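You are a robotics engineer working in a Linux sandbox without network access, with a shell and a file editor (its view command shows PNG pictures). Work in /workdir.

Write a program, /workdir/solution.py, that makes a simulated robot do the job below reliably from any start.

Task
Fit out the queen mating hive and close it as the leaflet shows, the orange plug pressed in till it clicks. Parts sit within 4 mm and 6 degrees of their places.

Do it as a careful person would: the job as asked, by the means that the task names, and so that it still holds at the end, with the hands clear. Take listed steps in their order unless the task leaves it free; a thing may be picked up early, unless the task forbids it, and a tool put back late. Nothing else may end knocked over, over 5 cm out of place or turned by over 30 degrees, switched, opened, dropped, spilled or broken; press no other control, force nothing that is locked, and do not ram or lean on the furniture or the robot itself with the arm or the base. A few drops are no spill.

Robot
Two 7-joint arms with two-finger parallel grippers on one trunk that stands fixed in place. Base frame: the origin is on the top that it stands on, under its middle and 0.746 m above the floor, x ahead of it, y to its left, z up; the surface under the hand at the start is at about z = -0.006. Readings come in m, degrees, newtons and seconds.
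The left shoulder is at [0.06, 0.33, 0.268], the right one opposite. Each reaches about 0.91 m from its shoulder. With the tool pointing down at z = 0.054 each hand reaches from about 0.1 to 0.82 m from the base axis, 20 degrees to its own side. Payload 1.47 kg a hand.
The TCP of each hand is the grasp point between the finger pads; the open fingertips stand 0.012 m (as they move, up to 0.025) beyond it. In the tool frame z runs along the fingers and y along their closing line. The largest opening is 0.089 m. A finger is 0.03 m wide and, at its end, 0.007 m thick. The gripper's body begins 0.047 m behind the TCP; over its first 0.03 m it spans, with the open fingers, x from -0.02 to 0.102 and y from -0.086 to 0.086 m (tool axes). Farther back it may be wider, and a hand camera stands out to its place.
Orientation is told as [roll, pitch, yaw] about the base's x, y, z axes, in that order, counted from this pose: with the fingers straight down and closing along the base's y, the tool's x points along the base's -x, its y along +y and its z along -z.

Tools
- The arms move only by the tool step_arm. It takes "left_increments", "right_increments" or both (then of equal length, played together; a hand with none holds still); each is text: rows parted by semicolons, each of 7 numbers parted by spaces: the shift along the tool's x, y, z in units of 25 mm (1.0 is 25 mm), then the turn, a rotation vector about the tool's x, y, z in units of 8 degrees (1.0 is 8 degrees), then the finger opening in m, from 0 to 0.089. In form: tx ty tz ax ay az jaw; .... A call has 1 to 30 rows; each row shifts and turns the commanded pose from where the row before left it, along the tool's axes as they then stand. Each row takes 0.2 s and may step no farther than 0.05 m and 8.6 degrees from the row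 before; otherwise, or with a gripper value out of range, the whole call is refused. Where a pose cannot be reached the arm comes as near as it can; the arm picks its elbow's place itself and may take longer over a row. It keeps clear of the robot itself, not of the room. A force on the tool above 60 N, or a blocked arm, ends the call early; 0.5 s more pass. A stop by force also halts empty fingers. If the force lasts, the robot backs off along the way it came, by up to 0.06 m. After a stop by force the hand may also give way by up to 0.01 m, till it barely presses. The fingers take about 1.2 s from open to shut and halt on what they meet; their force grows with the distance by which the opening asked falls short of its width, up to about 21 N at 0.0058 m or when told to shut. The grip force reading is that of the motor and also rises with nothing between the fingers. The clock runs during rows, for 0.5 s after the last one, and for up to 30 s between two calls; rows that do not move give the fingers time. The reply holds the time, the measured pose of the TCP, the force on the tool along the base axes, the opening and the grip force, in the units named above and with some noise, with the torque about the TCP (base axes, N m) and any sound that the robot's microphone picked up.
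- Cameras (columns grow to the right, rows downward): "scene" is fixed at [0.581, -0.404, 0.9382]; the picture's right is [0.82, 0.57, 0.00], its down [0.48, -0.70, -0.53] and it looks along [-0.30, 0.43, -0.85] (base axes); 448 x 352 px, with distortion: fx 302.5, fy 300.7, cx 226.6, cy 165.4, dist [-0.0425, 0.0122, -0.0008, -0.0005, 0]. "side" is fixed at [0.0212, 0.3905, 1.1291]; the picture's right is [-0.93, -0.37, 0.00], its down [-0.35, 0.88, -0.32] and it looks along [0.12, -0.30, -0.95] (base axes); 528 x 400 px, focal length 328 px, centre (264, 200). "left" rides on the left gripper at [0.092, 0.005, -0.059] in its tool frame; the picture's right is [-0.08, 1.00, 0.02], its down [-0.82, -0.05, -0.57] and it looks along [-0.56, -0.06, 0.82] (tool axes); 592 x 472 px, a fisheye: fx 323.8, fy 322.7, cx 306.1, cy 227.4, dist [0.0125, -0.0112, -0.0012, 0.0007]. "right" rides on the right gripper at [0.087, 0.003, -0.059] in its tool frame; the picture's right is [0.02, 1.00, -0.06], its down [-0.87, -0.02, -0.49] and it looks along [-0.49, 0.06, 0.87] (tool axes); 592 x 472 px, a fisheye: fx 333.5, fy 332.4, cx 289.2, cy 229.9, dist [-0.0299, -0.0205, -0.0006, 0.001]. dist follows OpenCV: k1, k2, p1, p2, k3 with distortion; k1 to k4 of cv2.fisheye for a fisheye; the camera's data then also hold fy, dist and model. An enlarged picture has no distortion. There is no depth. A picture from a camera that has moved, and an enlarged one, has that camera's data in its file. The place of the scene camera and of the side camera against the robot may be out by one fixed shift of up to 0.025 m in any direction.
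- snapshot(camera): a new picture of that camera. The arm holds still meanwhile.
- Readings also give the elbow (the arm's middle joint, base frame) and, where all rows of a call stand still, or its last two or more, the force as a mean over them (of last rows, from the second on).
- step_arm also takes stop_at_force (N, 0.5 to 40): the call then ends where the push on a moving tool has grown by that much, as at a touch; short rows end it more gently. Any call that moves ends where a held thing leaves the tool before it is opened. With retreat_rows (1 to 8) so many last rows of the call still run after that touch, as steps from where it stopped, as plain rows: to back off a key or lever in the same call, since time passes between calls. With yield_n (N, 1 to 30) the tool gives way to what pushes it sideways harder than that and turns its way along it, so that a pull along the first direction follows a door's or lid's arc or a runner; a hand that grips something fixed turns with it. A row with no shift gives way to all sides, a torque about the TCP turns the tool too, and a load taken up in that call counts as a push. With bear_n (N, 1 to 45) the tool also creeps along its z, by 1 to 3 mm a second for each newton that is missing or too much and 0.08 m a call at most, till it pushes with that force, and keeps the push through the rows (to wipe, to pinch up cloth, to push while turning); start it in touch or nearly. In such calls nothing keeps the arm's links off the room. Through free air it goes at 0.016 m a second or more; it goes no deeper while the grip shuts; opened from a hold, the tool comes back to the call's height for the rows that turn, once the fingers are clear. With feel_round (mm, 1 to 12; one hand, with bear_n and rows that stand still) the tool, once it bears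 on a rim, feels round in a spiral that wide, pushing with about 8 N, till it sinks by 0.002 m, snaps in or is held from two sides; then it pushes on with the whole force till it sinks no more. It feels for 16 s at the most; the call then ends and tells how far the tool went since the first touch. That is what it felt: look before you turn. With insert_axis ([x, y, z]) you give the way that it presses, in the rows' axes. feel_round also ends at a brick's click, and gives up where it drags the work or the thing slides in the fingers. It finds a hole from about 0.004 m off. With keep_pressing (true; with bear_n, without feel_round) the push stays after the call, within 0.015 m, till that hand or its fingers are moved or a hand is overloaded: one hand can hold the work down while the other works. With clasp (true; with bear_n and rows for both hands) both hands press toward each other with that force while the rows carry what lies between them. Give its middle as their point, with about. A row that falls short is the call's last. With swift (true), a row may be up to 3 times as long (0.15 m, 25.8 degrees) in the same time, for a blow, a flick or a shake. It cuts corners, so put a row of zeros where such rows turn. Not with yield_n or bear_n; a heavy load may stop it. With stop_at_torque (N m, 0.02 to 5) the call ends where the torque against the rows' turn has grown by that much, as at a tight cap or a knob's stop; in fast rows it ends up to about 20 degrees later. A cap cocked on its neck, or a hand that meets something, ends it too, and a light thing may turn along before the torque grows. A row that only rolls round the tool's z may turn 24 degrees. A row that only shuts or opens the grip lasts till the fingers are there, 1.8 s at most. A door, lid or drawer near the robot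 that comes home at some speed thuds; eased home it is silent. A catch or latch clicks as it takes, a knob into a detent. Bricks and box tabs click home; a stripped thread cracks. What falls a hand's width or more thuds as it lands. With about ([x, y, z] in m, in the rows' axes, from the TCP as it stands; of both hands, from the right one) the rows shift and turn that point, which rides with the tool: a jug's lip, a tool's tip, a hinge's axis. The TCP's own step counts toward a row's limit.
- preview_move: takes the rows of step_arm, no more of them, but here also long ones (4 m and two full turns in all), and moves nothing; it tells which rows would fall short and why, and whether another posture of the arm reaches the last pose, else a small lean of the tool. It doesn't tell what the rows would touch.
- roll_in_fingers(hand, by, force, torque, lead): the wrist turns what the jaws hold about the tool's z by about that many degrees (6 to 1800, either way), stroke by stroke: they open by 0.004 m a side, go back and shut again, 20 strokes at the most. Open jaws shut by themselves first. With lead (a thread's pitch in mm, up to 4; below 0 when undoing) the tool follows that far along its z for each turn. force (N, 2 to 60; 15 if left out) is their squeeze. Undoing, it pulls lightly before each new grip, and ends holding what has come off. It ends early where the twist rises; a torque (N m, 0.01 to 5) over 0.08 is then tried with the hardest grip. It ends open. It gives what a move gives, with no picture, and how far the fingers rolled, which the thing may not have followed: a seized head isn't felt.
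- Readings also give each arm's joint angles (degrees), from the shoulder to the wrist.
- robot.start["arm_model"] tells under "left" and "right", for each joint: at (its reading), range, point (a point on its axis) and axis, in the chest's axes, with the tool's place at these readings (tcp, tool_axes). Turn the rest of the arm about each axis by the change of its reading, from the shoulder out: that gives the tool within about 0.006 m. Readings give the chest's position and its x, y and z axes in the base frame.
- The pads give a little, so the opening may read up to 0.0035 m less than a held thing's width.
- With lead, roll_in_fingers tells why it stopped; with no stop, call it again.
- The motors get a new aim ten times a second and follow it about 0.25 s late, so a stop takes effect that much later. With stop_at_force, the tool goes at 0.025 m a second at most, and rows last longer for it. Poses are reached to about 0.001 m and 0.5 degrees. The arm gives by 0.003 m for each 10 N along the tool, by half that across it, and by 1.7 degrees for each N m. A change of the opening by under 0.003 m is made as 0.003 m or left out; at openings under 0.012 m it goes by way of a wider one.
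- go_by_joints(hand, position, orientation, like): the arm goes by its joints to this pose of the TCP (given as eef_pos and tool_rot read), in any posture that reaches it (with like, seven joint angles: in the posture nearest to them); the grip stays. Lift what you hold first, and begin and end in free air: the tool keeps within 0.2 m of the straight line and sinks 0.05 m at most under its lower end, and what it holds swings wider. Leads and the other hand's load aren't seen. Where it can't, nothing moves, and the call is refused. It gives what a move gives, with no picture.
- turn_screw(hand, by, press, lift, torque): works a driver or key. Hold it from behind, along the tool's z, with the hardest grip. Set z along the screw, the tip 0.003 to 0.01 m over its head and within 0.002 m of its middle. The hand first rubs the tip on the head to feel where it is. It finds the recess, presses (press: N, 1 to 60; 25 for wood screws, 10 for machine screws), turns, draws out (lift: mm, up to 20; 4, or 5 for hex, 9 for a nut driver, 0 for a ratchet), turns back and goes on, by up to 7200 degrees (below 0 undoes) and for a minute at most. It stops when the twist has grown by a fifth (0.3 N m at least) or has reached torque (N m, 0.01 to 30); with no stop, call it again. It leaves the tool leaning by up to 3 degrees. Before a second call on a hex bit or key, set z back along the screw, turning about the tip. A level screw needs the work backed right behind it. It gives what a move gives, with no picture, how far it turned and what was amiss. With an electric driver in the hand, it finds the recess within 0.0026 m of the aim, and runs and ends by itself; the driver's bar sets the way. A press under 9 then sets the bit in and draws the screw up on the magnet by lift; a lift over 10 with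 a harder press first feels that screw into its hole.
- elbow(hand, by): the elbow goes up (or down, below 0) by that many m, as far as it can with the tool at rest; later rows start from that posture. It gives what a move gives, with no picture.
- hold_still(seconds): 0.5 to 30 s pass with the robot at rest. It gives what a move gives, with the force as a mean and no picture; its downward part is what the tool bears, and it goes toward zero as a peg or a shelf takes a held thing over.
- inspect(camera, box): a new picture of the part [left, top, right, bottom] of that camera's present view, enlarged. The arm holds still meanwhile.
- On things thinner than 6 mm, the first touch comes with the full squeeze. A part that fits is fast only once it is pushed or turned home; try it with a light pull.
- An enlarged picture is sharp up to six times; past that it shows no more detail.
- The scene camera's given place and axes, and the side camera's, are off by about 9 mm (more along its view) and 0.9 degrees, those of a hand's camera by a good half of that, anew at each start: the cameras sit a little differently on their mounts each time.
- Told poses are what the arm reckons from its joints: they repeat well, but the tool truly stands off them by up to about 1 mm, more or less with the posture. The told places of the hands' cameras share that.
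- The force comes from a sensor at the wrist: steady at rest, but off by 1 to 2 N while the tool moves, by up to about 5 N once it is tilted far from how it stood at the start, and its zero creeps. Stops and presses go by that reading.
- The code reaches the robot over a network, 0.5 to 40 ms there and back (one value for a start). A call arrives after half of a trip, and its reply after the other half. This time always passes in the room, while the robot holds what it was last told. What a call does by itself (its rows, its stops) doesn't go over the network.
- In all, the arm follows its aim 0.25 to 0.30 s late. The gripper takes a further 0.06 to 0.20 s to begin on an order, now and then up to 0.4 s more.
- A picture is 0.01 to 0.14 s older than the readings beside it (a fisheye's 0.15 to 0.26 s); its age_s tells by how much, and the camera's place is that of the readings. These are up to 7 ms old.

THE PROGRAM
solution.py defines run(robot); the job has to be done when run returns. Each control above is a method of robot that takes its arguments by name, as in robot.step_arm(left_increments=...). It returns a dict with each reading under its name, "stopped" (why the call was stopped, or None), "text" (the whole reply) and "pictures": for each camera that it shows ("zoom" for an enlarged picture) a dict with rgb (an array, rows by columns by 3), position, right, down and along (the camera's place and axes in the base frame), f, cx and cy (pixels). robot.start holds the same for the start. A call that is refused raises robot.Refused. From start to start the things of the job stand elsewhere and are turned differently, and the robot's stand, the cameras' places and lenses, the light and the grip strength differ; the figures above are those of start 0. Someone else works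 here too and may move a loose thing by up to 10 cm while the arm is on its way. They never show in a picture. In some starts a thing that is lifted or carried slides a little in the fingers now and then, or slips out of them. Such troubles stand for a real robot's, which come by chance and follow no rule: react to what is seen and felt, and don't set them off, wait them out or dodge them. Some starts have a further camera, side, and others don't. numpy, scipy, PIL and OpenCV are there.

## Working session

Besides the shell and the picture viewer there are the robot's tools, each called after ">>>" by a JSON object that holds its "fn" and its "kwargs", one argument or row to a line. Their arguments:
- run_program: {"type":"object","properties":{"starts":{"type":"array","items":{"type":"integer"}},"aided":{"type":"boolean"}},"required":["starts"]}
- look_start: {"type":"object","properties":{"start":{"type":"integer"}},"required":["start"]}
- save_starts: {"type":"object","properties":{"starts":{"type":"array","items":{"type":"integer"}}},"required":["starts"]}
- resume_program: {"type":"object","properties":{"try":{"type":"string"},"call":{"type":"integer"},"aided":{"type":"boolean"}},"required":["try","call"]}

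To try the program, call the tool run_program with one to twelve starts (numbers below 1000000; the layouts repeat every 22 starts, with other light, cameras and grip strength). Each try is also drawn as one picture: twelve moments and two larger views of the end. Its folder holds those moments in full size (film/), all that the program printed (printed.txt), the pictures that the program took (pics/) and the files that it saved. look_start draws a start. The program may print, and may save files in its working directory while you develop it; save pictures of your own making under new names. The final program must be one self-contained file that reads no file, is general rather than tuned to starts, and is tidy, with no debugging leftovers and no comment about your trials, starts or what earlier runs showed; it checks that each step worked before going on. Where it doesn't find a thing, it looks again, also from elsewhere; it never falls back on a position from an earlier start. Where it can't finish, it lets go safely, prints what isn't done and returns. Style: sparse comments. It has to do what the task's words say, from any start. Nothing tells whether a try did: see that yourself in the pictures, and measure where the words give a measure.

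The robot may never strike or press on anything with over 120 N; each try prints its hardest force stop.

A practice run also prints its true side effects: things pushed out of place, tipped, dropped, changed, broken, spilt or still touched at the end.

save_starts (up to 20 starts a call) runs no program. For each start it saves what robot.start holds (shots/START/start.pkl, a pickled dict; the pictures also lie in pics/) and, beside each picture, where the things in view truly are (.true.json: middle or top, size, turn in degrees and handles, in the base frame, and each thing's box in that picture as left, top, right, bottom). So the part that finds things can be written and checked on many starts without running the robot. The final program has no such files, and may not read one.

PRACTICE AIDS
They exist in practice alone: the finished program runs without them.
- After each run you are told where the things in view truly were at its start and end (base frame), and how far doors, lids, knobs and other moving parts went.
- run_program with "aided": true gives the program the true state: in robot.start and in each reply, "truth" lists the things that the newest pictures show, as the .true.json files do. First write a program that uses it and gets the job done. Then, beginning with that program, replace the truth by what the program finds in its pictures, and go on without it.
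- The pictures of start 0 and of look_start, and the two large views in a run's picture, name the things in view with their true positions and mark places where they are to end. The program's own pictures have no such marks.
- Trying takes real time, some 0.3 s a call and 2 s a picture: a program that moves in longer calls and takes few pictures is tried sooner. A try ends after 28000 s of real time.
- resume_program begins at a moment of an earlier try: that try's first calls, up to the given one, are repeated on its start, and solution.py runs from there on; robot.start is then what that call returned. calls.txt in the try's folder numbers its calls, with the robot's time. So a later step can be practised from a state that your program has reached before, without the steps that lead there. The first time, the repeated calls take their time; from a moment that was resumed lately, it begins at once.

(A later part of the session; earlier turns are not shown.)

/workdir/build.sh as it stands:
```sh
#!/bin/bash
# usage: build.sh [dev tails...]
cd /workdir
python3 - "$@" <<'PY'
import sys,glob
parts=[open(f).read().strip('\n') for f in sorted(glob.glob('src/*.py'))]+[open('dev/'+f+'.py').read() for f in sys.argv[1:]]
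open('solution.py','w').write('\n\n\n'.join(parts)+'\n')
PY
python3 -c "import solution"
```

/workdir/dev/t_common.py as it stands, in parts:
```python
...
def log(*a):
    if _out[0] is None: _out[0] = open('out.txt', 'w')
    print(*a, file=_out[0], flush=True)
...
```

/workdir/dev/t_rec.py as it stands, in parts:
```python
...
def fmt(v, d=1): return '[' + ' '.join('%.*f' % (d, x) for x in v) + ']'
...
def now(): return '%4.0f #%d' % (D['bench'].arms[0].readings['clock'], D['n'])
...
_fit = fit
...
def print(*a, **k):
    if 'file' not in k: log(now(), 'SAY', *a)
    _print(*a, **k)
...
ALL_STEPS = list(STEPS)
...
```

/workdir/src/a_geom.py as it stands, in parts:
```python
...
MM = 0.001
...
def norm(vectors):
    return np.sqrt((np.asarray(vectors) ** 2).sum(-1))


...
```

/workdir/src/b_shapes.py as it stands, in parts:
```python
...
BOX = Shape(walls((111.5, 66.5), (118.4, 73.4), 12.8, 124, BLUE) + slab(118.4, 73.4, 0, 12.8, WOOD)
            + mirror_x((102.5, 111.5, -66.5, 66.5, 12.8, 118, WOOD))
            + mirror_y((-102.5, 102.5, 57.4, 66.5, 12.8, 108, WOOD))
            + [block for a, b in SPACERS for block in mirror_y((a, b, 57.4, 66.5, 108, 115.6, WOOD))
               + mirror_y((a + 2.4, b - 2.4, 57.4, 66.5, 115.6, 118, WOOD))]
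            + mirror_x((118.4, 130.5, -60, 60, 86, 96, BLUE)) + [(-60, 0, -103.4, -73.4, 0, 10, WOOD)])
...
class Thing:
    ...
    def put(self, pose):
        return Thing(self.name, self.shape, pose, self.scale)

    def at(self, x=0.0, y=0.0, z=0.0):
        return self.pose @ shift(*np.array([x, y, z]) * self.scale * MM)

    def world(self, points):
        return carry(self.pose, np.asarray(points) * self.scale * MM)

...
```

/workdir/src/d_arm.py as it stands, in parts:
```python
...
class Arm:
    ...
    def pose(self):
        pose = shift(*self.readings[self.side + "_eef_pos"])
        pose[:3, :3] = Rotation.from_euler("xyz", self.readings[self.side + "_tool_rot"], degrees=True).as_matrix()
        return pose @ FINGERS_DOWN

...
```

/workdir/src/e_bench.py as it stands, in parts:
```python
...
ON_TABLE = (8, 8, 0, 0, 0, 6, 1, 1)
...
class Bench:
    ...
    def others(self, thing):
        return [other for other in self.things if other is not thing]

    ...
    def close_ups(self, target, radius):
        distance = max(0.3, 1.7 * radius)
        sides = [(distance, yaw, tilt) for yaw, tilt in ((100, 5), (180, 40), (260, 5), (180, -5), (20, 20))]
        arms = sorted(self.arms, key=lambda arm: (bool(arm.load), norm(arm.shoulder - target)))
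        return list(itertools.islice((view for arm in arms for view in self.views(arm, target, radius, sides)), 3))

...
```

```bash
cd /workdir && cat > dev/t_seek.py <<'EOF'
_fit_part2 = fit_part
def fit_part(bench, step):
    _fit_part2(bench, step); k = ALL_STEPS.index(step)
    if k in (5, 6): return
    try:
        views = bench.close_ups(bench.box.world((0, 0, BOX.height)), 0.17); out = ['box %.2f' % _fit(bench.box, views, ON_TABLE, bench.others(bench.box)).score]
        for j, s in enumerate(ALL_STEPS[k:k + 2]):
            host = next(t for t in bench.things if t.name == s.host); seat = host.at(*s.place)
            part = min((t for t in bench.things if t.name == s.name and (t.host is bench.box) == (j == 0)), key=lambda t: norm(t.pose[:3, 3] - seat[:3, 3]))
            f = _fit(part.put(seat), views, (10, 10, 14, 6, 6, 10), bench.others(part))
            out.append('%s %s %.2f %s' % ('TF'[j], s.name, f.score, fmt((f.middle - part.put(seat).middle) / MM)))
            if host is not bench.box: out.append('host %.2f' % _fit(host, views, ON_TABLE, bench.others(host)).score)
        log(now(), 'SEEK', [v.id for v in views], *out)
    except Failed as f: log('SEEK failed', f)
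EOF
./build.sh t_common t_rec t_seek && python3 -c "import solution"
```

```text
(no output)
```

>>> {"fn": "run_program", "kwargs": {
  "starts": [88,89,93,94,96,99,100,101,106,109,102,104],
  "aided": true
}}

```text
start 88: the program ran to its end; ended at 1027 s after 655 calls; force stops 0; side effects: none; picture: runs/027_start88/film.png
truly, at the start (base frame, m): blue hive box middle [0.348, 0.046, 0.057], turned -175.0 degrees; comb frame middle [0.43, -0.218, 0.058], turned 74.0 degrees; comb frame middle [0.417, -0.266, 0.058], turned 74.0 degrees; comb frame middle [0.404, -0.313, 0.058], turned 74.0 degrees; comb frame middle [0.39, -0.361, 0.058], turned -93.0 degrees; wire queen excluder middle [0.443, -0.173, 0.055], turned -106.0 degrees; white syrup feeder middle [0.021, -0.202, 0.046], turned 87.0 degrees; cork float middle [0.234, -0.27, 0.043], turned 162.0 degrees; cork float middle [0.091, 0.03, 0.043], turned 145.0 degrees; crown board middle [0.205, 0.497, 0.009], turned 151.0 degrees; narrow feeder lid middle [0.301, 0.321, 0.009], turned 116.0 degrees; hive roof middle [0.518, 0.447, 0.036], turned -120.0 degrees; orange queen cell plug middle [0.392, 0.197, 0.003], turned -92.0 degrees; frame stand middle [0.417, -0.265, 0.042], turned -106.0 degrees; plug block middle [0.285, 0.184, 0.012], turned -98.0 degrees; leaflet middle [0.665, -0.087, 0.131], turned -91.0 degrees
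truly, at the end (base frame, m): blue hive box middle [0.348, 0.046, 0.057], turned -175.0 degrees; comb frame middle [0.43, -0.218, 0.058], turned 74.0 degrees; comb frame middle [0.417, -0.266, 0.058], turned 74.0 degrees; comb frame middle [0.404, -0.313, 0.058], turned 74.0 degrees; comb frame middle [0.39, -0.361, 0.058], turned -93.0 degrees; wire queen excluder middle [0.443, -0.173, 0.055], turned -106.0 degrees; white syrup feeder middle [0.276, 0.022, 0.059], turned 5.0 degrees; cork float middle [0.276, -0.006, 0.06], turned -85.0 degrees; cork float middle [0.272, 0.051, 0.06], turned -175.0 degrees; crown board middle [0.205, 0.497, 0.009], turned 151.0 degrees; narrow feeder lid middle [0.301, 0.321, 0.009], turned 116.0 degrees; hive roof middle [0.518, 0.447, 0.036], turned -120.0 degrees; orange queen cell plug middle [0.392, 0.197, 0.003], turned -92.0 degrees
float: the float is not where it was
float: the float is nowhere to be seen
float: the float is not free to be taken
float: the float is nowhere to be seen
float: the float is not free to be taken
float: the float is nowhere to be seen
float: the float is not free to be taken
float: the float is nowhere to be seen
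Stopped: the float could not be put in its place. Not done: float, excluder, frame, frame, frame, frame, lid, crown board, plug, roof.

start 89: the program ran to its end; ended at 1437 s after 483 calls; force stops 0; side effects: none; picture: runs/027_start89/film.png
truly, at the start (base frame, m): blue hive box middle [0.346, -0.07, 0.059], turned -2.0 degrees; comb frame middle [0.387, -0.376, 0.062], turned 87.0 degrees; comb frame middle [0.385, -0.426, 0.062], turned -105.0 degrees; comb frame middle [0.384, -0.476, 0.062], turned 88.0 degrees; comb frame middle [0.382, -0.525, 0.062], turned -101.0 degrees; wire queen excluder middle [0.389, -0.329, 0.059], turned -92.0 degrees; white syrup feeder middle [0.546, -0.232, 0.048], turned 173.0 degrees; cork float middle [0.305, -0.218, 0.044], turned 66.0 degrees; cork float middle [0.182, -0.185, 0.044], turned -35.0 degrees; crown board middle [0.354, 0.4, 0.009], turned 109.0 degrees; narrow feeder lid middle [0.285, 0.21, 0.009], turned 0.0 degrees; hive roof middle [0.482, 0.173, 0.037], turned 179.0 degrees; orange queen cell plug middle [0.543, -0.092, 0.002], turned 20.0 degrees; plug block middle [0.29, 0.078, 0.014], turned -72.0 degrees; frame stand middle [0.385, -0.425, 0.045], turned -92.0 degrees
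truly, at the end (base frame, m): blue hive box middle [0.346, -0.07, 0.059], turned -2.0 degrees; comb frame middle [0.387, -0.376, 0.062], turned 87.0 degrees; comb frame middle [0.385, -0.426, 0.062], turned -105.0 degrees; comb frame middle [0.384, -0.476, 0.062], turned 88.0 degrees; comb frame middle [0.382, -0.526, 0.062], turned -101.0 degrees; wire queen excluder middle [0.388, -0.332, 0.1], turned -91.0 degrees; white syrup feeder middle [0.424, -0.057, 0.06], turned -2.0 degrees; cork float middle [0.424, -0.026, 0.062], turned -91.0 degrees; cork float middle [0.424, -0.086, 0.062], turned 178.0 degrees; crown board middle [0.354, 0.4, 0.009], turned 109.0 degrees; narrow feeder lid middle [0.285, 0.21, 0.009], turned 0.0 degrees; hive roof middle [0.482, 0.173, 0.037], turned 179.0 degrees; orange queen cell plug middle [0.543, -0.092, 0.002], turned 20.0 degrees; frame stand middle [0.385, -0.426, 0.045], turned -92.0 degrees
excluder: the excluder is pinched in the stand
excluder: it sticks fast between the stand's rails
Stopped: the excluder could not be put in its place. Not done: excluder, frame, frame, frame, frame, lid, crown board, plug, roof.

start 93: the program ran to its end; ended at 3450 s after 1314 calls; force stops 0; side effects: none; picture: runs/027_start93/film.png
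truly, at the start (base frame, m): blue hive box middle [0.433, 0.032, 0.064], turned -178.0 degrees; comb frame middle [0.357, -0.174, 0.065], turned 92.0 degrees; comb frame middle [0.359, -0.224, 0.065], turned 92.0 degrees; comb frame middle [0.361, -0.275, 0.065], turned 92.0 degrees; comb frame middle [0.362, -0.325, 0.065], turned 92.0 degrees; wire queen excluder middle [0.356, -0.126, 0.062], turned -88.0 degrees; white syrup feeder middle [0.139, 0.111, 0.053], turned -4.0 degrees; cork float middle [0.244, -0.007, 0.049], turned -135.0 degrees; cork float middle [0.169, -0.38, 0.049], turned 109.0 degrees; crown board middle [0.212, 0.518, 0.015], turned -127.0 degrees; narrow feeder lid middle [0.345, 0.357, 0.015], turned -96.0 degrees; hive roof middle [0.521, 0.345, 0.042], turned -93.0 degrees; orange queen cell plug middle [0.385, 0.264, 0.011], turned -156.0 degrees; frame stand middle [0.359, -0.223, 0.051], turned -88.0 degrees; leaflet middle [0.738, 0.067, 0.142], turned -96.0 degrees; plug block middle [0.3, 0.257, 0.018], turned -90.0 degrees
truly, at the end (base frame, m): blue hive box middle [0.434, 0.03, 0.064], turned -178.0 degrees; comb frame middle [0.453, 0.014, 0.069], turned 2.0 degrees; comb frame middle [0.358, -0.227, 0.062], turned 93.0 degrees; comb frame middle [0.47, 0.022, 0.131], turned -11.0 degrees; comb frame middle [0.417, 0.014, 0.069], turned 2.0 degrees; wire queen excluder middle [0.391, 0.014, 0.066], turned -178.0 degrees; white syrup feeder middle [0.358, 0.013, 0.065], turned 2.0 degrees; cork float middle [0.359, -0.017, 0.067], turned -89.0 degrees; cork float middle [0.359, 0.042, 0.067], turned -178.0 degrees; crown board middle [0.212, 0.518, 0.015], turned -127.0 degrees; narrow feeder lid middle [0.345,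 0.357, 0.015], turned -96.0 degrees; hive roof middle [0.521, 0.345, 0.042], turned -93.0 degrees; orange queen cell plug middle [0.385, 0.264, 0.011], turned -156.0 degrees
excluder: the excluder is pinched in the stand
frame: the frame slipped out of the fingers
frame: the frame is nowhere to be seen
frame: the frame is not where it was
frame: the frame is nowhere to be seen
frame: the frame is not where it was
frame: the frame is nowhere to be seen
frame: the frame is not where it was
frame: the frame is nowhere to be seen
Stopped: the frame could not be put in its place. Not done: frame, frame, lid, crown board, plug, roof.

start 94: the program ran to its end; ended at 502 s after 320 calls; force stops 0; side effects: none; picture: runs/027_start94/film.png
truly, at the start (base frame, m): blue hive box middle [0.354, -0.139, 0.06], turned 1.0 degrees; comb frame middle [0.387, -0.388, 0.057], turned 88.0 degrees; comb frame middle [0.385, -0.435, 0.057], turned 88.0 degrees; comb frame middle [0.383, -0.483, 0.057], turned 88.0 degrees; comb frame middle [0.381, -0.53, 0.057], turned 91.0 degrees; wire queen excluder middle [0.388, -0.343, 0.057], turned -92.0 degrees; white syrup feeder middle [0.529, -0.369, 0.049], turned 12.0 degrees; cork float middle [0.262, -0.378, 0.045], turned 24.0 degrees; cork float middle [0.121, -0.542, 0.045], turned 54.0 degrees; crown board middle [0.279, 0.275, 0.01], turned -86.0 degrees; narrow feeder lid middle [0.304, 0.088, 0.01], turned 8.0 degrees; hive roof middle [0.473, 0.181, 0.037], turned -98.0 degrees; orange queen cell plug middle [0.164, 0.207, 0.006], turned 99.0 degrees; frame stand middle [0.385, -0.435, 0.043], turned -92.0 degrees; leaflet middle [0.689, -0.134, 0.128], turned -93.0 degrees; plug block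 middle [0.229, 0.033, 0.015], turned -88.0 degrees
truly, at the end (base frame, m): blue hive box middle [0.355, -0.139, 0.06], turned 1.0 degrees; comb frame middle [0.387, -0.388, 0.057], turned 88.0 degrees; comb frame middle [0.385, -0.435, 0.057], turned 88.0 degrees; comb frame middle [0.383, -0.483, 0.057], turned 88.0 degrees; comb frame middle [0.381, -0.53, 0.057], turned 91.0 degrees; wire queen excluder middle [0.388, -0.343, 0.057], turned -92.0 degrees; white syrup feeder middle [0.436, -0.121, 0.061], turned 1.0 degrees; cork float middle [0.196, -0.345, 0.008], turned 99.0 degrees; cork float middle [0.438, -0.09, 0.063], turned 92.0 degrees; crown board middle [0.279, 0.275, 0.01], turned -86.0 degrees; narrow feeder lid middle [0.304, 0.088, 0.01], turned 8.0 degrees; hive roof middle [0.473, 0.181, 0.037], turned -98.0 degrees; orange queen cell plug middle [0.164, 0.207, 0.006], turned 99.0 degrees; frame stand middle [0.385, -0.435, 0.043], turned -92.0 degrees
feeder: the feeder slipped out of the fingers
float: the float slipped out of the fingers
float: no grip brings the float to its place
float: no grip brings the float to its place
float: no grip brings the float to its place
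float: no grip brings the float to its place
float: no grip brings the float to its place
float: no grip brings the float to its place
Stopped: the float could not be put in its place. Not done: float, excluder, frame, frame, frame, frame, lid, crown board, plug, roof.

start 96: the program ran to its end; ended at 414 s after 249 calls; force stops 0; side effects: none; picture: runs/027_start96/film.png
truly, at the start (base frame, m): blue hive box middle [0.429, -0.199, 0.065], turned -30.0 degrees; comb frame middle [0.466, -0.461, 0.065], turned 93.0 degrees; comb frame middle [0.467, -0.509, 0.065], turned 91.0 degrees; comb frame middle [0.467, -0.557, 0.065], turned 91.0 degrees; comb frame middle [0.467, -0.613, 0.065], turned 96.0 degrees; wire queen excluder middle [0.466, -0.416, 0.062], turned -89.0 degrees; white syrup feeder middle [0.194, -0.457, 0.054], turned -13.0 degrees; cork float middle [0.419, -0.697, 0.05], turned -9.0 degrees; cork float middle [0.147, -0.565, 0.05], turned 19.0 degrees; crown board middle [0.305, 0.137, 0.016], turned -94.0 degrees; narrow feeder lid middle [0.131, 0.06, 0.015], turned -128.0 degrees; hive roof middle [0.497, 0.133, 0.043], turned -105.0 degrees; orange queen cell plug middle [0.194, -0.179, 0.011], turned 73.0 degrees; frame stand middle [0.467, -0.508, 0.049], turned -89.0 degrees; plug block middle [0.268, -0.038, 0.021], turned 41.0 degrees
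truly, at the end (base frame, m): blue hive box middle [0.429, -0.199, 0.065], turned -30.0 degrees; comb frame middle [0.466, -0.461, 0.065], turned 93.0 degrees; comb frame middle [0.467, -0.509, 0.065], turned 91.0 degrees; comb frame middle [0.467, -0.557, 0.065], turned 91.0 degrees; comb frame middle [0.467, -0.613, 0.065], turned 96.0 degrees; wire queen excluder middle [0.466, -0.416, 0.062], turned -89.0 degrees; white syrup feeder middle [0.503, -0.224, 0.066], turned -30.0 degrees; cork float middle [0.419, -0.697, 0.05], turned -9.0 degrees; cork float middle [0.045, -0.532, 0.014], turned 151.0 degrees; crown board middle [0.305, 0.137, 0.016], turned -94.0 degrees; narrow feeder lid middle [0.131, 0.06, 0.015], turned -128.0 degrees; hive roof middle [0.497, 0.133, 0.043], turned -105.0 degrees; orange queen cell plug middle [0.194, -0.179, 0.011], turned 73.0 degrees; frame stand middle [0.467, -0.508, 0.049], turned -89.0 degrees
float: the float slipped out of the fingers
float: no grip brings the float to its place
float: no grip brings the float to its place
float: no grip brings the float to its place
float: no grip brings the float to its place
float: no grip brings the float to its place
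float: no grip brings the float to its place
Stopped: the float could not be put in its place. Not done: float, float, excluder, frame, frame, frame, frame, lid, crown board, plug, roof.

start 99: the program ran to its end; ended at 5286 s after 1441 calls; force stops 0; side effects: none; picture: runs/027_start99/film.png
truly, at the start (base frame, m): blue hive box middle [0.367, 0.168, 0.057], turned -85.0 degrees; comb frame middle [0.477, -0.098, 0.058], turned 89.0 degrees; comb frame middle [0.477, -0.145, 0.058], turned 89.0 degrees; comb frame middle [0.476, -0.193, 0.058], turned 89.0 degrees; comb frame middle [0.475, -0.24, 0.058], turned 89.0 degrees; wire queen excluder middle [0.478, -0.053, 0.055], turned -91.0 degrees; white syrup feeder middle [0.276, -0.126, 0.046], turned -43.0 degrees; cork float middle [0.163, 0.049, 0.043], turned -171.0 degrees; cork float middle [0.348, -0.282, 0.043], turned 79.0 degrees; crown board middle [0.08, 0.594, 0.009], turned 101.0 degrees; narrow feeder lid middle [0.164, 0.181, 0.009], turned -67.0 degrees; hive roof middle [0.526, 0.538, 0.036], turned -159.0 degrees; orange queen cell plug middle [0.199, 0.468, 0.005], turned -152.0 degrees; leaflet middle [0.685, 0.161, 0.134], turned -86.0 degrees; frame stand middle [0.477, -0.144, 0.046], turned -91.0 degrees; plug block middle [0.225, 0.336, 0.014], turned -88.0 degrees
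truly, at the end (base frame, m): blue hive box middle [0.369, 0.167, 0.057], turned -85.0 degrees; comb frame middle [0.384, 0.151, 0.062], turned -85.0 degrees; comb frame middle [0.377, 0.254, 0.062], turned -85.0 degrees; comb frame middle [0.382, 0.187, 0.062], turned -85.0 degrees; comb frame middle [0.379, 0.22, 0.062], turned -85.0 degrees; wire queen excluder middle [0.389, 0.126, 0.059], turned -85.0 degrees; cork float middle [0.362, 0.092, 0.06], turned -175.0 degrees; crown board middle [0.381, 0.203, 0.128], turned -85.0 degrees; narrow feeder lid middle [0.391, 0.091, 0.128], turned -85.0 degrees; hive roof middle [0.384, 0.169, 0.136], turned 95.0 degrees; orange queen cell plug middle [0.381, 0.203, 0.116], turned -9.0 degrees
excluder: the excluder is pinched in the stand

start 100: the program ran to its end; ended at 3842 s after 1340 calls; force stops 0; side effects: none; picture: runs/027_start100/film.png
truly, at the start (base frame, m): blue hive box middle [0.346, 0.044, 0.057], turned -88.0 degrees; comb frame middle [0.454, -0.208, 0.058], turned 91.0 degrees; comb frame middle [0.455, -0.258, 0.058], turned 91.0 degrees; comb frame middle [0.456, -0.308, 0.058], turned 91.0 degrees; comb frame middle [0.456, -0.358, 0.058], turned 91.0 degrees; wire queen excluder middle [0.454, -0.161, 0.055], turned -89.0 degrees; white syrup feeder middle [0.095, -0.196, 0.046], turned 38.0 degrees; cork float middle [0.279, -0.228, 0.043], turned -62.0 degrees; cork float middle [0.536, -0.475, 0.043], turned 89.0 degrees; crown board middle [0.251, 0.404, 0.009], turned -27.0 degrees; narrow feeder lid middle [0.124, 0.037, 0.009], turned -11.0 degrees; hive roof middle [0.489, 0.378, 0.036], turned -78.0 degrees; orange queen cell plug middle [0.467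, 0.166, 0.003], turned -126.0 degrees; plug block middle [0.272, 0.218, 0.012], turned -76.0 degrees; frame stand middle [0.455, -0.257, 0.045], turned -89.0 degrees; leaflet middle [0.711, -0.011, 0.127], turned -91.0 degrees
truly, at the end (base frame, m): blue hive box middle [0.347, 0.041, 0.057], turned -88.0 degrees; comb frame middle [0.363, 0.025, 0.062], turned 92.0 degrees; comb frame middle [0.36, 0.094, 0.062], turned 92.0 degrees; comb frame middle [0.362, 0.059, 0.062], turned 93.0 degrees; comb frame middle [0.358, 0.128, 0.062], turned 92.0 degrees; wire queen excluder middle [0.364, 0.001, 0.059], turned -88.0 degrees; white syrup feeder middle [0.366, -0.035, 0.058], turned -88.0 degrees; cork float middle [0.337, -0.038, 0.06], turned -88.0 degrees; cork float middle [0.394, -0.036, 0.06], turned -88.0 degrees; crown board middle [0.361, 0.076, 0.129], turned 93.0 degrees; narrow feeder lid middle [0.365, -0.035, 0.129], turned 92.0 degrees; hive roof middle [0.363, 0.042, 0.137], turned 93.0 degrees; orange queen cell plug middle [0.361, 0.076, 0.116], turned -34.0 degrees
excluder: the excluder is pinched in the stand
lid: the lid slipped out of the fingers
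roof: the roof slipped out of the fingers

start 101: the program ran to its end; ended at 3577 s after 956 calls; force stops 0; side effects: none; picture: runs/027_start101/film.png
truly, at the start (base frame, m): blue hive box middle [0.349, 0.11, 0.057], turned -1.0 degrees; comb frame middle [0.371, -0.16, 0.055], turned 91.0 degrees; comb frame middle [0.365, -0.21, 0.055], turned -97.0 degrees; comb frame middle [0.361, -0.25, 0.055], turned 83.0 degrees; comb frame middle [0.357, -0.292, 0.055], turned 79.0 degrees; wire queen excluder middle [0.376, -0.112, 0.055], turned -96.0 degrees; white syrup feeder middle [0.086, -0.198, 0.046], turned -147.0 degrees; cork float middle [0.163, 0.087, 0.042], turned 84.0 degrees; cork float middle [0.218, -0.081, 0.042], turned 84.0 degrees; crown board middle [0.239, 0.46, 0.007], turned -91.0 degrees; narrow feeder lid middle [0.519, 0.146, 0.007], turned -1.0 degrees; hive roof middle [0.491, 0.415, 0.035], turned -95.0 degrees; orange queen cell plug middle [0.341, 0.277, 0.002], turned 170.0 degrees; frame stand middle [0.365, -0.209, 0.04], turned -96.0 degrees; plug block middle [0.269, 0.324, 0.01], turned -89.0 degrees
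truly, at the end (base frame, m): blue hive box middle [0.349, 0.11, 0.057], turned -1.0 degrees; comb frame middle [0.368, -0.156, 0.055], turned 85.0 degrees; comb frame middle [0.358, -0.205, 0.055], turned -104.0 degrees; comb frame middle [0.35, -0.243, 0.055], turned 78.0 degrees; comb frame middle [0.367, 0.126, 0.063], turned 179.0 degrees; wire queen excluder middle [0.394, 0.127, 0.06], turned -1.0 degrees; white syrup feeder middle [0.431, 0.126, 0.059], turned 178.0 degrees; cork float middle [0.429, 0.094, 0.061], turned -91.0 degrees; cork float middle [0.433, 0.154, 0.061], turned -2.0 degrees; crown board middle [0.239, 0.46, 0.007], turned -91.0 degrees; narrow feeder lid middle [0.519, 0.146, 0.007], turned -1.0 degrees; hive roof middle [0.491, 0.415, 0.035], turned -95.0 degrees; orange queen cell plug middle [0.341, 0.277, 0.002], turned 170.0 degrees
excluder: the excluder is pinched in the stand
excluder: the excluder is not where it was
frame: the frame is not free to be taken
frame: the frame is not free to be taken
frame: the frame is not free to be taken
frame: the frame is not free to be taken
Stopped: the frame could not be put in its place. Not done: frame, frame, frame, lid, crown board, plug, roof.

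start 106: the program ran to its end; ended at 1861 s after 1076 calls; force stops 0; side effects: none; picture: runs/027_start106/film.png
truly, at the start (base frame, m): blue hive box middle [0.314, -0.146, 0.06], turned -97.0 degrees; comb frame middle [0.425, -0.407, 0.055], turned -91.0 degrees; comb frame middle [0.424, -0.456, 0.055], turned -91.0 degrees; comb frame middle [0.423, -0.505, 0.055], turned -91.0 degrees; comb frame middle [0.422, -0.554, 0.055], turned -91.0 degrees; wire queen excluder middle [0.427, -0.361, 0.058], turned -91.0 degrees; white syrup feeder middle [0.493, -0.221, 0.049], turned -117.0 degrees; cork float middle [0.253, -0.316, 0.046], turned -102.0 degrees; cork float middle [0.187, -0.424, 0.046], turned -103.0 degrees; crown board middle [0.203, 0.306, 0.012], turned -81.0 degrees; narrow feeder lid middle [0.499, -0.028, 0.012], turned -34.0 degrees; hive roof middle [0.575, 0.278, 0.038], turned 109.0 degrees; orange queen cell plug middle [0.491, 0.074, 0.008], turned -176.0 degrees; frame stand middle [0.424, -0.455, 0.046], turned -91.0 degrees; plug block middle [0.258, 0.077, 0.015], turned -71.0 degrees; leaflet middle [0.685, -0.194, 0.136], turned -98.0 degrees
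truly, at the end (base frame, m): blue hive box middle [0.307, -0.147, 0.06], turned -97.0 degrees; comb frame middle [0.324, -0.131, 0.066], turned 83.0 degrees; comb frame middle [0.33, -0.097, 0.066], turned 82.0 degrees; comb frame middle [0.334, -0.061, 0.066], turned -97.0 degrees; comb frame middle [0.32, -0.166, 0.066], turned -97.0 degrees; wire queen excluder middle [0.316, -0.192, 0.063], turned -97.0 degrees; white syrup feeder middle [0.313, -0.227, 0.062], turned -97.0 degrees; cork float middle [0.345, -0.23, 0.063], turned -97.0 degrees; cork float middle [0.286, -0.223, 0.063], turned -97.0 degrees; crown board middle [0.334, -0.115, 0.137], turned -97.0 degrees; narrow feeder lid middle [0.313, -0.227, 0.134], turned 83.0 degrees; hive roof middle [0.322, -0.149, 0.142], turned -97.0 degrees; frame stand middle [0.424, -0.455, 0.046], turned -92.0 degrees
excluder: the excluder is pinched in the stand
roof: the box is not where it was

start 109: the program ran to its end; ended at 2951 s after 1156 calls; force stops 0; side effects: none; picture: runs/027_start109/film.png
truly, at the start (base frame, m): blue hive box middle [0.39, -0.041, 0.058], turned 13.0 degrees; comb frame middle [0.508, -0.283, 0.062], turned 96.0 degrees; comb frame middle [0.514, -0.34, 0.061], turned 91.0 degrees; comb frame middle [0.514, -0.387, 0.062], turned -87.0 degrees; comb frame middle [0.516, -0.435, 0.061], turned 91.0 degrees; wire queen excluder middle [0.508, -0.248, 0.057], turned -89.0 degrees; white syrup feeder middle [0.122, -0.108, 0.047], turned 156.0 degrees; cork float middle [0.291, -0.479, 0.044], turned -150.0 degrees; cork float middle [0.351, -0.563, 0.044], turned -162.0 degrees; crown board middle [0.21, 0.395, 0.009], turned -3.0 degrees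; narrow feeder lid middle [0.136, 0.118, 0.009], turned -16.0 degrees; hive roof middle [0.511, 0.252, 0.036], turned -85.0 degrees; orange queen cell plug middle [0.15, -0.023, 0.003], turned -10.0 degrees; frame stand middle [0.511, -0.339, 0.045], turned -89.0 degrees; plug block middle [0.274, 0.1, 0.012], turned -98.0 degrees; leaflet middle [0.733, -0.077, 0.122], turned -91.0 degrees
truly, at the end (base frame, m): blue hive box middle [0.39, -0.041, 0.058], turned 13.0 degrees; comb frame middle [0.334, -0.037, 0.064], turned -167.0 degrees; comb frame middle [0.369, -0.03, 0.064], turned -167.0 degrees; comb frame middle [0.3, -0.045, 0.064], turned 13.0 degrees; comb frame middle [0.402, -0.022, 0.064], turned -167.0 degrees; wire queen excluder middle [0.428, -0.016, 0.061], turned -167.0 degrees; white syrup feeder middle [0.464, -0.009, 0.06], turned 13.0 degrees; cork float middle [0.459, 0.02, 0.061], turned -76.0 degrees; cork float middle [0.471, -0.039, 0.061], turned -76.0 degrees; crown board middle [0.352, -0.034, 0.132], turned -167.0 degrees; narrow feeder lid middle [0.464, -0.008, 0.132], turned 13.0 degrees; hive roof middle [0.387, -0.026, 0.14], turned -167.0 degrees; orange queen cell plug middle [0.352, -0.034, 0.119], turned 88.0 degrees
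excluder: the excluder is pinched in the stand
excluder: the excluder is not where it was
excluder: the excluder is not where it was

start 102: the program ran to its end; ended at 925 s after 516 calls; force stops 0; side effects: none; picture: runs/027_start102/film.png
truly, at the start (base frame, m): blue hive box middle [0.399, -0.268, 0.064], turned -18.0 degrees; comb frame middle [0.541, 0.103, 0.068], turned -87.0 degrees; comb frame middle [0.539, 0.139, 0.068], turned -87.0 degrees; comb frame middle [0.536, 0.205, 0.068], turned -87.0 degrees; comb frame middle [0.534, 0.255, 0.068], turned -87.0 degrees; wire queen excluder middle [0.544, 0.056, 0.065], turned -87.0 degrees; white syrup feeder middle [0.109, -0.578, 0.053], turned -99.0 degrees; cork float middle [0.135, -0.487, 0.049], turned -107.0 degrees; cork float middle [0.203, -0.486, 0.049], turned 16.0 degrees; crown board middle [0.212, 0.223, 0.015], turned 55.0 degrees; narrow feeder lid middle [0.386, -0.082, 0.015], turned -104.0 degrees; hive roof middle [0.355, -0.566, 0.042], turned -100.0 degrees; orange queen cell plug middle [0.536, -0.096, 0.011], turned -24.0 degrees; frame stand middle [0.539, 0.153, 0.051], turned 93.0 degrees; plug block middle [0.268, -0.036, 0.018], turned -112.0 degrees
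truly, at the end (base frame, m): blue hive box middle [0.4, -0.268, 0.064], turned -18.0 degrees; comb frame middle [0.541, 0.103, 0.068], turned -87.0 degrees; comb frame middle [0.539, 0.139, 0.068], turned -87.0 degrees; comb frame middle [0.536, 0.204, 0.068], turned -87.0 degrees; comb frame middle [0.534, 0.255, 0.068], turned -87.0 degrees; wire queen excluder middle [0.54, 0.055, 0.062], turned -58.0 degrees; white syrup feeder middle [0.48, -0.279, 0.065], turned -18.0 degrees; cork float middle [0.472, -0.311, 0.067], turned -18.0 degrees; cork float middle [0.487, -0.251, 0.067], turned 73.0 degrees; crown board middle [0.212, 0.223, 0.015], turned 55.0 degrees; narrow feeder lid middle [0.386, -0.082, 0.015], turned -104.0 degrees; hive roof middle [0.355, -0.566, 0.042], turned -100.0 degrees; orange queen cell plug middle [0.536, -0.096, 0.011], turned -24.0 degrees
excluder: the excluder is not where it was
excluder: the excluder is not where it was
excluder: the excluder is pinched in the stand
excluder: stopped in row 1 (right hand): the held thing left the tool; the commanded pose is now the measured one
excluder: the excluder is not where it was
Stopped: the excluder could not be put in its place. Not done: excluder, frame, frame, frame, frame, lid, crown board, plug, roof.

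start 104: the program ran to its end; ended at 860 s after 448 calls; force stops 0; side effects: none; picture: runs/027_start104/film.png
truly, at the start (base frame, m): blue hive box middle [0.439, 0.022, 0.064], turned -3.0 degrees; comb frame middle [0.475, -0.205, 0.066], turned 99.0 degrees; comb frame middle [0.483, -0.254, 0.066], turned 99.0 degrees; comb frame middle [0.491, -0.302, 0.066], turned 99.0 degrees; comb frame middle [0.498, -0.35, 0.066], turned 99.0 degrees; wire queen excluder middle [0.468, -0.16, 0.063], turned -81.0 degrees; white syrup feeder middle [0.168, -0.071, 0.053], turned 161.0 degrees; cork float middle [0.18, -0.422, 0.049], turned -40.0 degrees; cork float middle [0.299, -0.353, 0.049], turned -70.0 degrees; crown board middle [0.18, 0.512, 0.014], turned -46.0 degrees; narrow feeder lid middle [0.148, 0.043, 0.014], turned -81.0 degrees; hive roof middle [0.477, 0.315, 0.041], turned 73.0 degrees; orange queen cell plug middle [0.249, 0.319, 0.01], turned -154.0 degrees; plug block middle [0.276, 0.22, 0.017], turned -81.0 degrees; frame stand middle [0.483, -0.253, 0.049], turned -81.0 degrees; leaflet middle [0.729, -0.028, 0.131], turned -91.0 degrees
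truly, at the end (base frame, m): blue hive box middle [0.439, 0.022, 0.064], turned -3.0 degrees; comb frame middle [0.474, -0.205, 0.066], turned 99.0 degrees; comb frame middle [0.481, -0.253, 0.066], turned 99.0 degrees; comb frame middle [0.489, -0.301, 0.066], turned 99.0 degrees; comb frame middle [0.497, -0.35, 0.066], turned 99.0 degrees; wire queen excluder middle [0.468, -0.162, 0.075], turned -111.0 degrees; white syrup feeder middle [0.52, 0.034, 0.065], turned 177.0 degrees; cork float middle [0.52, 0.062, 0.067], turned -93.0 degrees; cork float middle [0.518, 0.005, 0.067], turned -94.0 degrees; crown board middle [0.18, 0.512, 0.014], turned -46.0 degrees; narrow feeder lid middle [0.148, 0.043, 0.014], turned -81.0 degrees; hive roof middle [0.477, 0.315, 0.041], turned 73.0 degrees; orange queen cell plug middle [0.249, 0.319, 0.01], turned -154.0 degrees
excluder: the excluder is pinched in the stand
excluder: the excluder is pinched in the stand
Stopped: the excluder could not be put in its place. Not done: excluder, frame, frame, frame, frame, lid, crown board, plug, roof.
```

```bash
cd /workdir && cat dev/o.sh dev/mv.sh; ls runs/027_start88; for s in 88 93 94 96 100; do echo == $s; grep -h "CALL FAILED" runs/027_start$s/out.txt runs/027_start$s/*/out.txt 2>/dev/null | cut -c1-220; done
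```

```text
#!/bin/bash
# o.sh run [pattern to drop]
grep -v "${2:-found\|box  0.[3-9]}" /workdir/runs/$1/out.txt | sed 's/track //; s/  */ /g; s/-0\.0/0/g; s/\b0\./\./g' | cut -c1-${3:-130}
#!/bin/bash
# mv.sh run from to
awk -v a=$2 -v b=$3 '{n=substr($2,2)+0} n>=a && n<=b' /workdir/runs/$1/moves.txt | sed -E 's/(left|right) joints allow[^|]*//; s/ Tz [-0-9.]+//; s/step_arm/s/; s/hold_still/h/; s/stopped in row [0-9]+ .[a-z ]*.: the force on the tool changed[^|]*/TOUCH/; s/  */ /g' | cut -c1-${4:-120}
calls.txt
film
film.png
moves.txt
out.txt
pics
printed.txt
rec.pkl
solution.py
state0.pkl
state1.pkl
state2.pkl
== 88
 135 #72 CALL FAILED go_by_joints was refused: it found no way there; nothing moved
 138 #76 CALL FAILED go_by_joints was refused: it found no way there; nothing moved
 139 #79 CALL FAILED go_by_joints was refused: it found no way there; nothing moved
 141 #83 CALL FAILED go_by_joints was refused: it found no way there; nothing moved
== 93
 192 #97 CALL FAILED go_by_joints was refused: it found no way there; nothing moved
 198 #102 CALL FAILED go_by_joints was refused: it found no way there; nothing moved
 203 #106 CALL FAILED go_by_joints was refused: it found no way there; nothing moved
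 211 #111 CALL FAILED go_by_joints was refused: it found no way there; nothing moved
2718 #886 CALL FAILED the frame slipped out of the fingers stopped (right hand): the held thing left the tool; the commanded pose is now the measured one [483.4 -22.6 313.4] 0.0
== 94
 256 #150 CALL FAILED the feeder slipped out of the fingers stopped in row 15 (right hand): the held thing left the tool; the commanded pose is now the measured one [433.5 -120.3 213.6] 0.0
 444 #270 CALL FAILED the float slipped out of the fingers stopped in row 11 (right hand): the held thing left the tool; the commanded pose is now the measured one [263.0 -377.3 268.0] 0.0
 450 #276 CALL FAILED go_by_joints was refused: it found no way there; nothing moved
 453 #279 CALL FAILED go_by_joints was refused: it found no way there; nothing moved
 457 #283 CALL FAILED go_by_joints was refused: it found no way there; nothing moved
 460 #287 CALL FAILED go_by_joints was refused: it found no way there; nothing moved
== 96
 360 #210 CALL FAILED the float slipped out of the fingers stopped in row 7 (right hand): the held thing left the tool; the commanded pose is now the measured one [147.0 -567.4 217.0] 0.0
== 100
3430 #1049 CALL FAILED the lid slipped out of the fingers stopped in row 5 (right hand): the held thing left the tool; the commanded pose is now the measured one [123.7 36.6 115.3] 0.0
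3467 #1071 CALL FAILED go_by_joints was refused: it found no way there; nothing moved
3471 #1075 CALL FAILED go_by_joints was refused: it found no way there; nothing moved
3475 #1079 CALL FAILED go_by_joints was refused: it found no way there; nothing moved
3479 #1084 CALL FAILED go_by_joints was refused: it found no way there; nothing moved
3727 #1259 CALL FAILED the roof slipped out of the fingers stopped in row 4 (left hand): the force on the tool changed by as much as was asked; the commanded pose now lies on the row's line, as far along as the tool got 
```

```bash
cd /workdir && cat runs/027_start*/out.txt | grep SEEK | sed 's/.*\] box/box/' | awk '{print}' | python3 -c "
import sys,re,collections
d=collections.defaultdict(list)
for l in sys.stdin:
    d['box'].append(float(l.split()[1]))
    for t,n,s in re.findall(r'([TF]) ([a-z ]+) (\d\.\d\d)',l): d[n+' '+t].append(float(s))
    for s in re.findall(r'host (\d\.\d\d)',l): d['host'].append(float(s))
for k,v in d.items(): print(k,len(v),sorted(v)[:14] if k[-1]!='F' else sorted(v)[::-1][:10])
"
```

```text
box 64 [0.26, 0.31, 0.47, 0.49, 0.49, 0.5, 0.5, 0.53, 0.53, 0.54, 0.54, 0.55, 0.55, 0.55]
feeder T 12 [0.56, 0.57, 0.62, 0.62, 0.65, 0.65, 0.66, 0.67, 0.67, 0.71, 0.74, 0.76]
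float F 23 [0.15, 0.13, 0.11, 0.11, 0.1, 0.1, 0.1, 0.1, 0.1, 0.09]
float T 20 [0.34, 0.35, 0.37, 0.38, 0.38, 0.39, 0.4, 0.41, 0.41, 0.43, 0.44, 0.44, 0.44, 0.47]
excluder F 9 [0.27, 0.22, 0.21, 0.2, 0.19, 0.17, 0.16, 0.16, 0.14]
excluder T 6 [0.45, 0.5, 0.51, 0.58, 0.59, 0.71]
frame F 12 [0.23, 0.23, 0.22, 0.19, 0.18, 0.16, 0.15, 0.15, 0.14, 0.13]
frame T 10 [0.36, 0.37, 0.39, 0.44, 0.45, 0.48, 0.48, 0.49, 0.52, 0.56]
lid F 4 [0.28, 0.27, 0.24, 0.23]
lid T 4 [0.46, 0.49, 0.55, 0.57]
crown board F 4 [0.32, 0.3, 0.24, 0.23]
crown board T 4 [0.53, 0.53, 0.55, 0.55]
plug F 4 [0.08, 0.05, 0.05, 0.02]
host 8 [0.53, 0.54, 0.54, 0.55, 0.56, 0.56, 0.57, 0.59]
plug T 4 [0.51, 0.66, 0.71, 0.87]
roof F 4 [0.11, 0.09, 0.08, 0.06]
roof T 4 [0.53, 0.53, 0.58, 0.66]
```

```bash
cd /workdir && dev/o.sh 027_start88 | sed -n '/STEP 2/,$p' | head -20; echo ======; dev/o.sh 027_start93 | sed -n '/STEP 6/,$p' | head -14; dev/mv.sh 027_start93 876 890
```

```text
 325 #200 STEP 2 float
 325 #200 PLAN float right to box slant 0/0 drop 0 cost .1 
 336 #206 16 float .32 d [-.9 .6 0] [.0 .0 .5] err [-.4 1.4 -.5] y1.1 t0/0 
 339 #209 17 float .36 d [-.9 -.2 0] [0 0 .2] err [-1.3 1.2 -.5] y1.4 t0/0 
 353 #219 19 float held .45 d [1.8 .3 -1.5] [.2 .8 -.9] err [-2.0 .6 -1.7] y0.4 t1/0 
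 357 #223 21 float held .39 d [.5 -.4 .2] [-.2 .5 .2] err [-3.1 .1 -2.2] y0.6 t0/1 
 374 #231 23 float .34 d [.9 .4 .6] [.1 -.1 -.3] err [.0 .6 -.9] y0.2 t0/0 NOT SEEN
 374 #231 SAY float: the float is not where it was
 396 #247 hint float .30 [3.2 .9 -.9] y0.1 t4/0
 527 #330 SAY float: the float is nowhere to be seen
 529 #332 PLAN float right to box slant 30/30 drop 0 cost .9 
 538 #338 25 float .55 d [1.7 2.7 .1] [3.2 .3 -.5] err [.6 2.5 -1.4] y0.0 t3/0 
 540 #341 26 float .46 d [-.5 -.9 .9] [.0 -.2 0] err [.1 1.6 -.5] y0.0 t3/0 
 545 #343 SAY float: the float is not free to be taken
 571 #360 hint float .33 [3.6 .5 -.8] y0.9 t4/0
 696 #439 SAY float: the float is nowhere to be seen
 698 #441 PLAN float left to box slant 18/15 drop 0 cost .3 
 702 #444 28 float .50 d [.2 -1.6 .3] [-2.7 -.1 -.3] err [.6 0 -.2] y0.8 t0/0 
 705 #447 29 float .53 d [-.2 -.2 .1] [-.3 .0 .0] err [.3 -.3 -.1] y0.8 t0/0 
 709 #449 SAY float: the float is not free to be taken
======
2536 #839 STEP 6 frame
2536 #839 PLAN frame right to box slant 0/0 drop 0 cost .1 
2546 #844 64 frame .64 d [.2 -2.2 -3.3] [-.1 -.3 .9] err [.9 -.3 -.2] y-.1 t0/0 
2549 #847 65 frame .74 d [-1.0 .1 -1.4] [-.2 .4 .0] err [-.1 -.1 -1.6] y0 t0/0 
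2718 #886 CALL FAILED the frame slipped out of the fingers stopped (right hand): the held thing left the tool; the commanded pose 
2718 #886 SAY frame: the frame slipped out of the fingers
2740 #902 hint frame .11 [26.7 .7 5.0] y6.7 t2/0
2888 #985 SAY frame: the frame is nowhere to be seen
2890 #987 PLAN frame right to box slant 0/0 drop 0 cost .0 
2895 #991 67 frame .08 d [-3.3 1.8 .0] [0 0 -2.0] err [9.8 -43.0 117.6] y21.9 t0/69 NOT SEEN
2895 #991 SAY frame: the frame is not where it was
2915 #1006 hint frame .09 [25.3 -.8 5.3] y7.0 t2/0
3072 #1092 SAY frame: the frame is nowhere to be seen
3074 #1094 PLAN frame right to box slant 0/0 drop 0 cost .0 
2703 #876 r s [360.5 -276.9 155.3] [-0.8 -0.1 -0.7] gap 20.4 miss [0.1 0.1 -0.0]0.1 
2704 #877 r h [360.4 -276.9 155.0] [-0.7 0.0 -1.1] gap 20.4 
2706 #878 r s [360.3 -277.0 179.1] [-0.7 0.1 -0.9] gap 20.4 miss [-0.1 -0.1 0.1]0.1 
2707 #879 r h [360.2 -277.0 178.9] [-0.6 -0.1 -0.7] gap 20.4 
2708 #880 r s [360.8 -277.1 203.4] [-0.7 0.1 -0.9] gap 20.4 miss [0.6 -0.1 0.5]0.0 
2710 #881 r h [360.7 -277.1 203.3] [-0.9 0.2 -0.8] gap 20.4 
2711 #882 r s [360.7 -276.3 227.2] [-0.8 0.2 -0.9] gap 20.4 miss [0.0 0.8 -0.1]0.1 
2712 #883 r h [360.6 -276.4 227.0] [-0.9 0.0 -0.8] gap 20.4 
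2714 #884 r s [360.3 -276.5 242.2] [-0.9 0.0 -0.8] gap 20.4 miss [-0.3 -0.1 0.2]0.1 
2715 #885 r s [360.4 -276.3 302.8] [-0.7 -0.1 -0.9] gap 20.4 miss [0.1 0.2 0.1]0.1 
2718 #886 r go_by_joints FAILED the frame slipped out of the fingers
2720 #887 l s [280.4 646.3 425.0] [-0.7 0.7 0.1] gap 59.5 miss [-1.2 0.6 0.0]0.0 
2721 #888 r s [484.5 -25.4 314.1] [-0.7 -0.2 -0.3] gap 59.5 miss [0.1 0.0 -0.1]0.1 
2723 #889 r go_by_joints [340.8 -128.7 431.2] [-0.7 0.1 -0.3] gap 59.5 
2725 #890 r go_by_joints [420.2 -391.7 428.6] [-0.6 -0.1 -0.5] gap 59.5 
```

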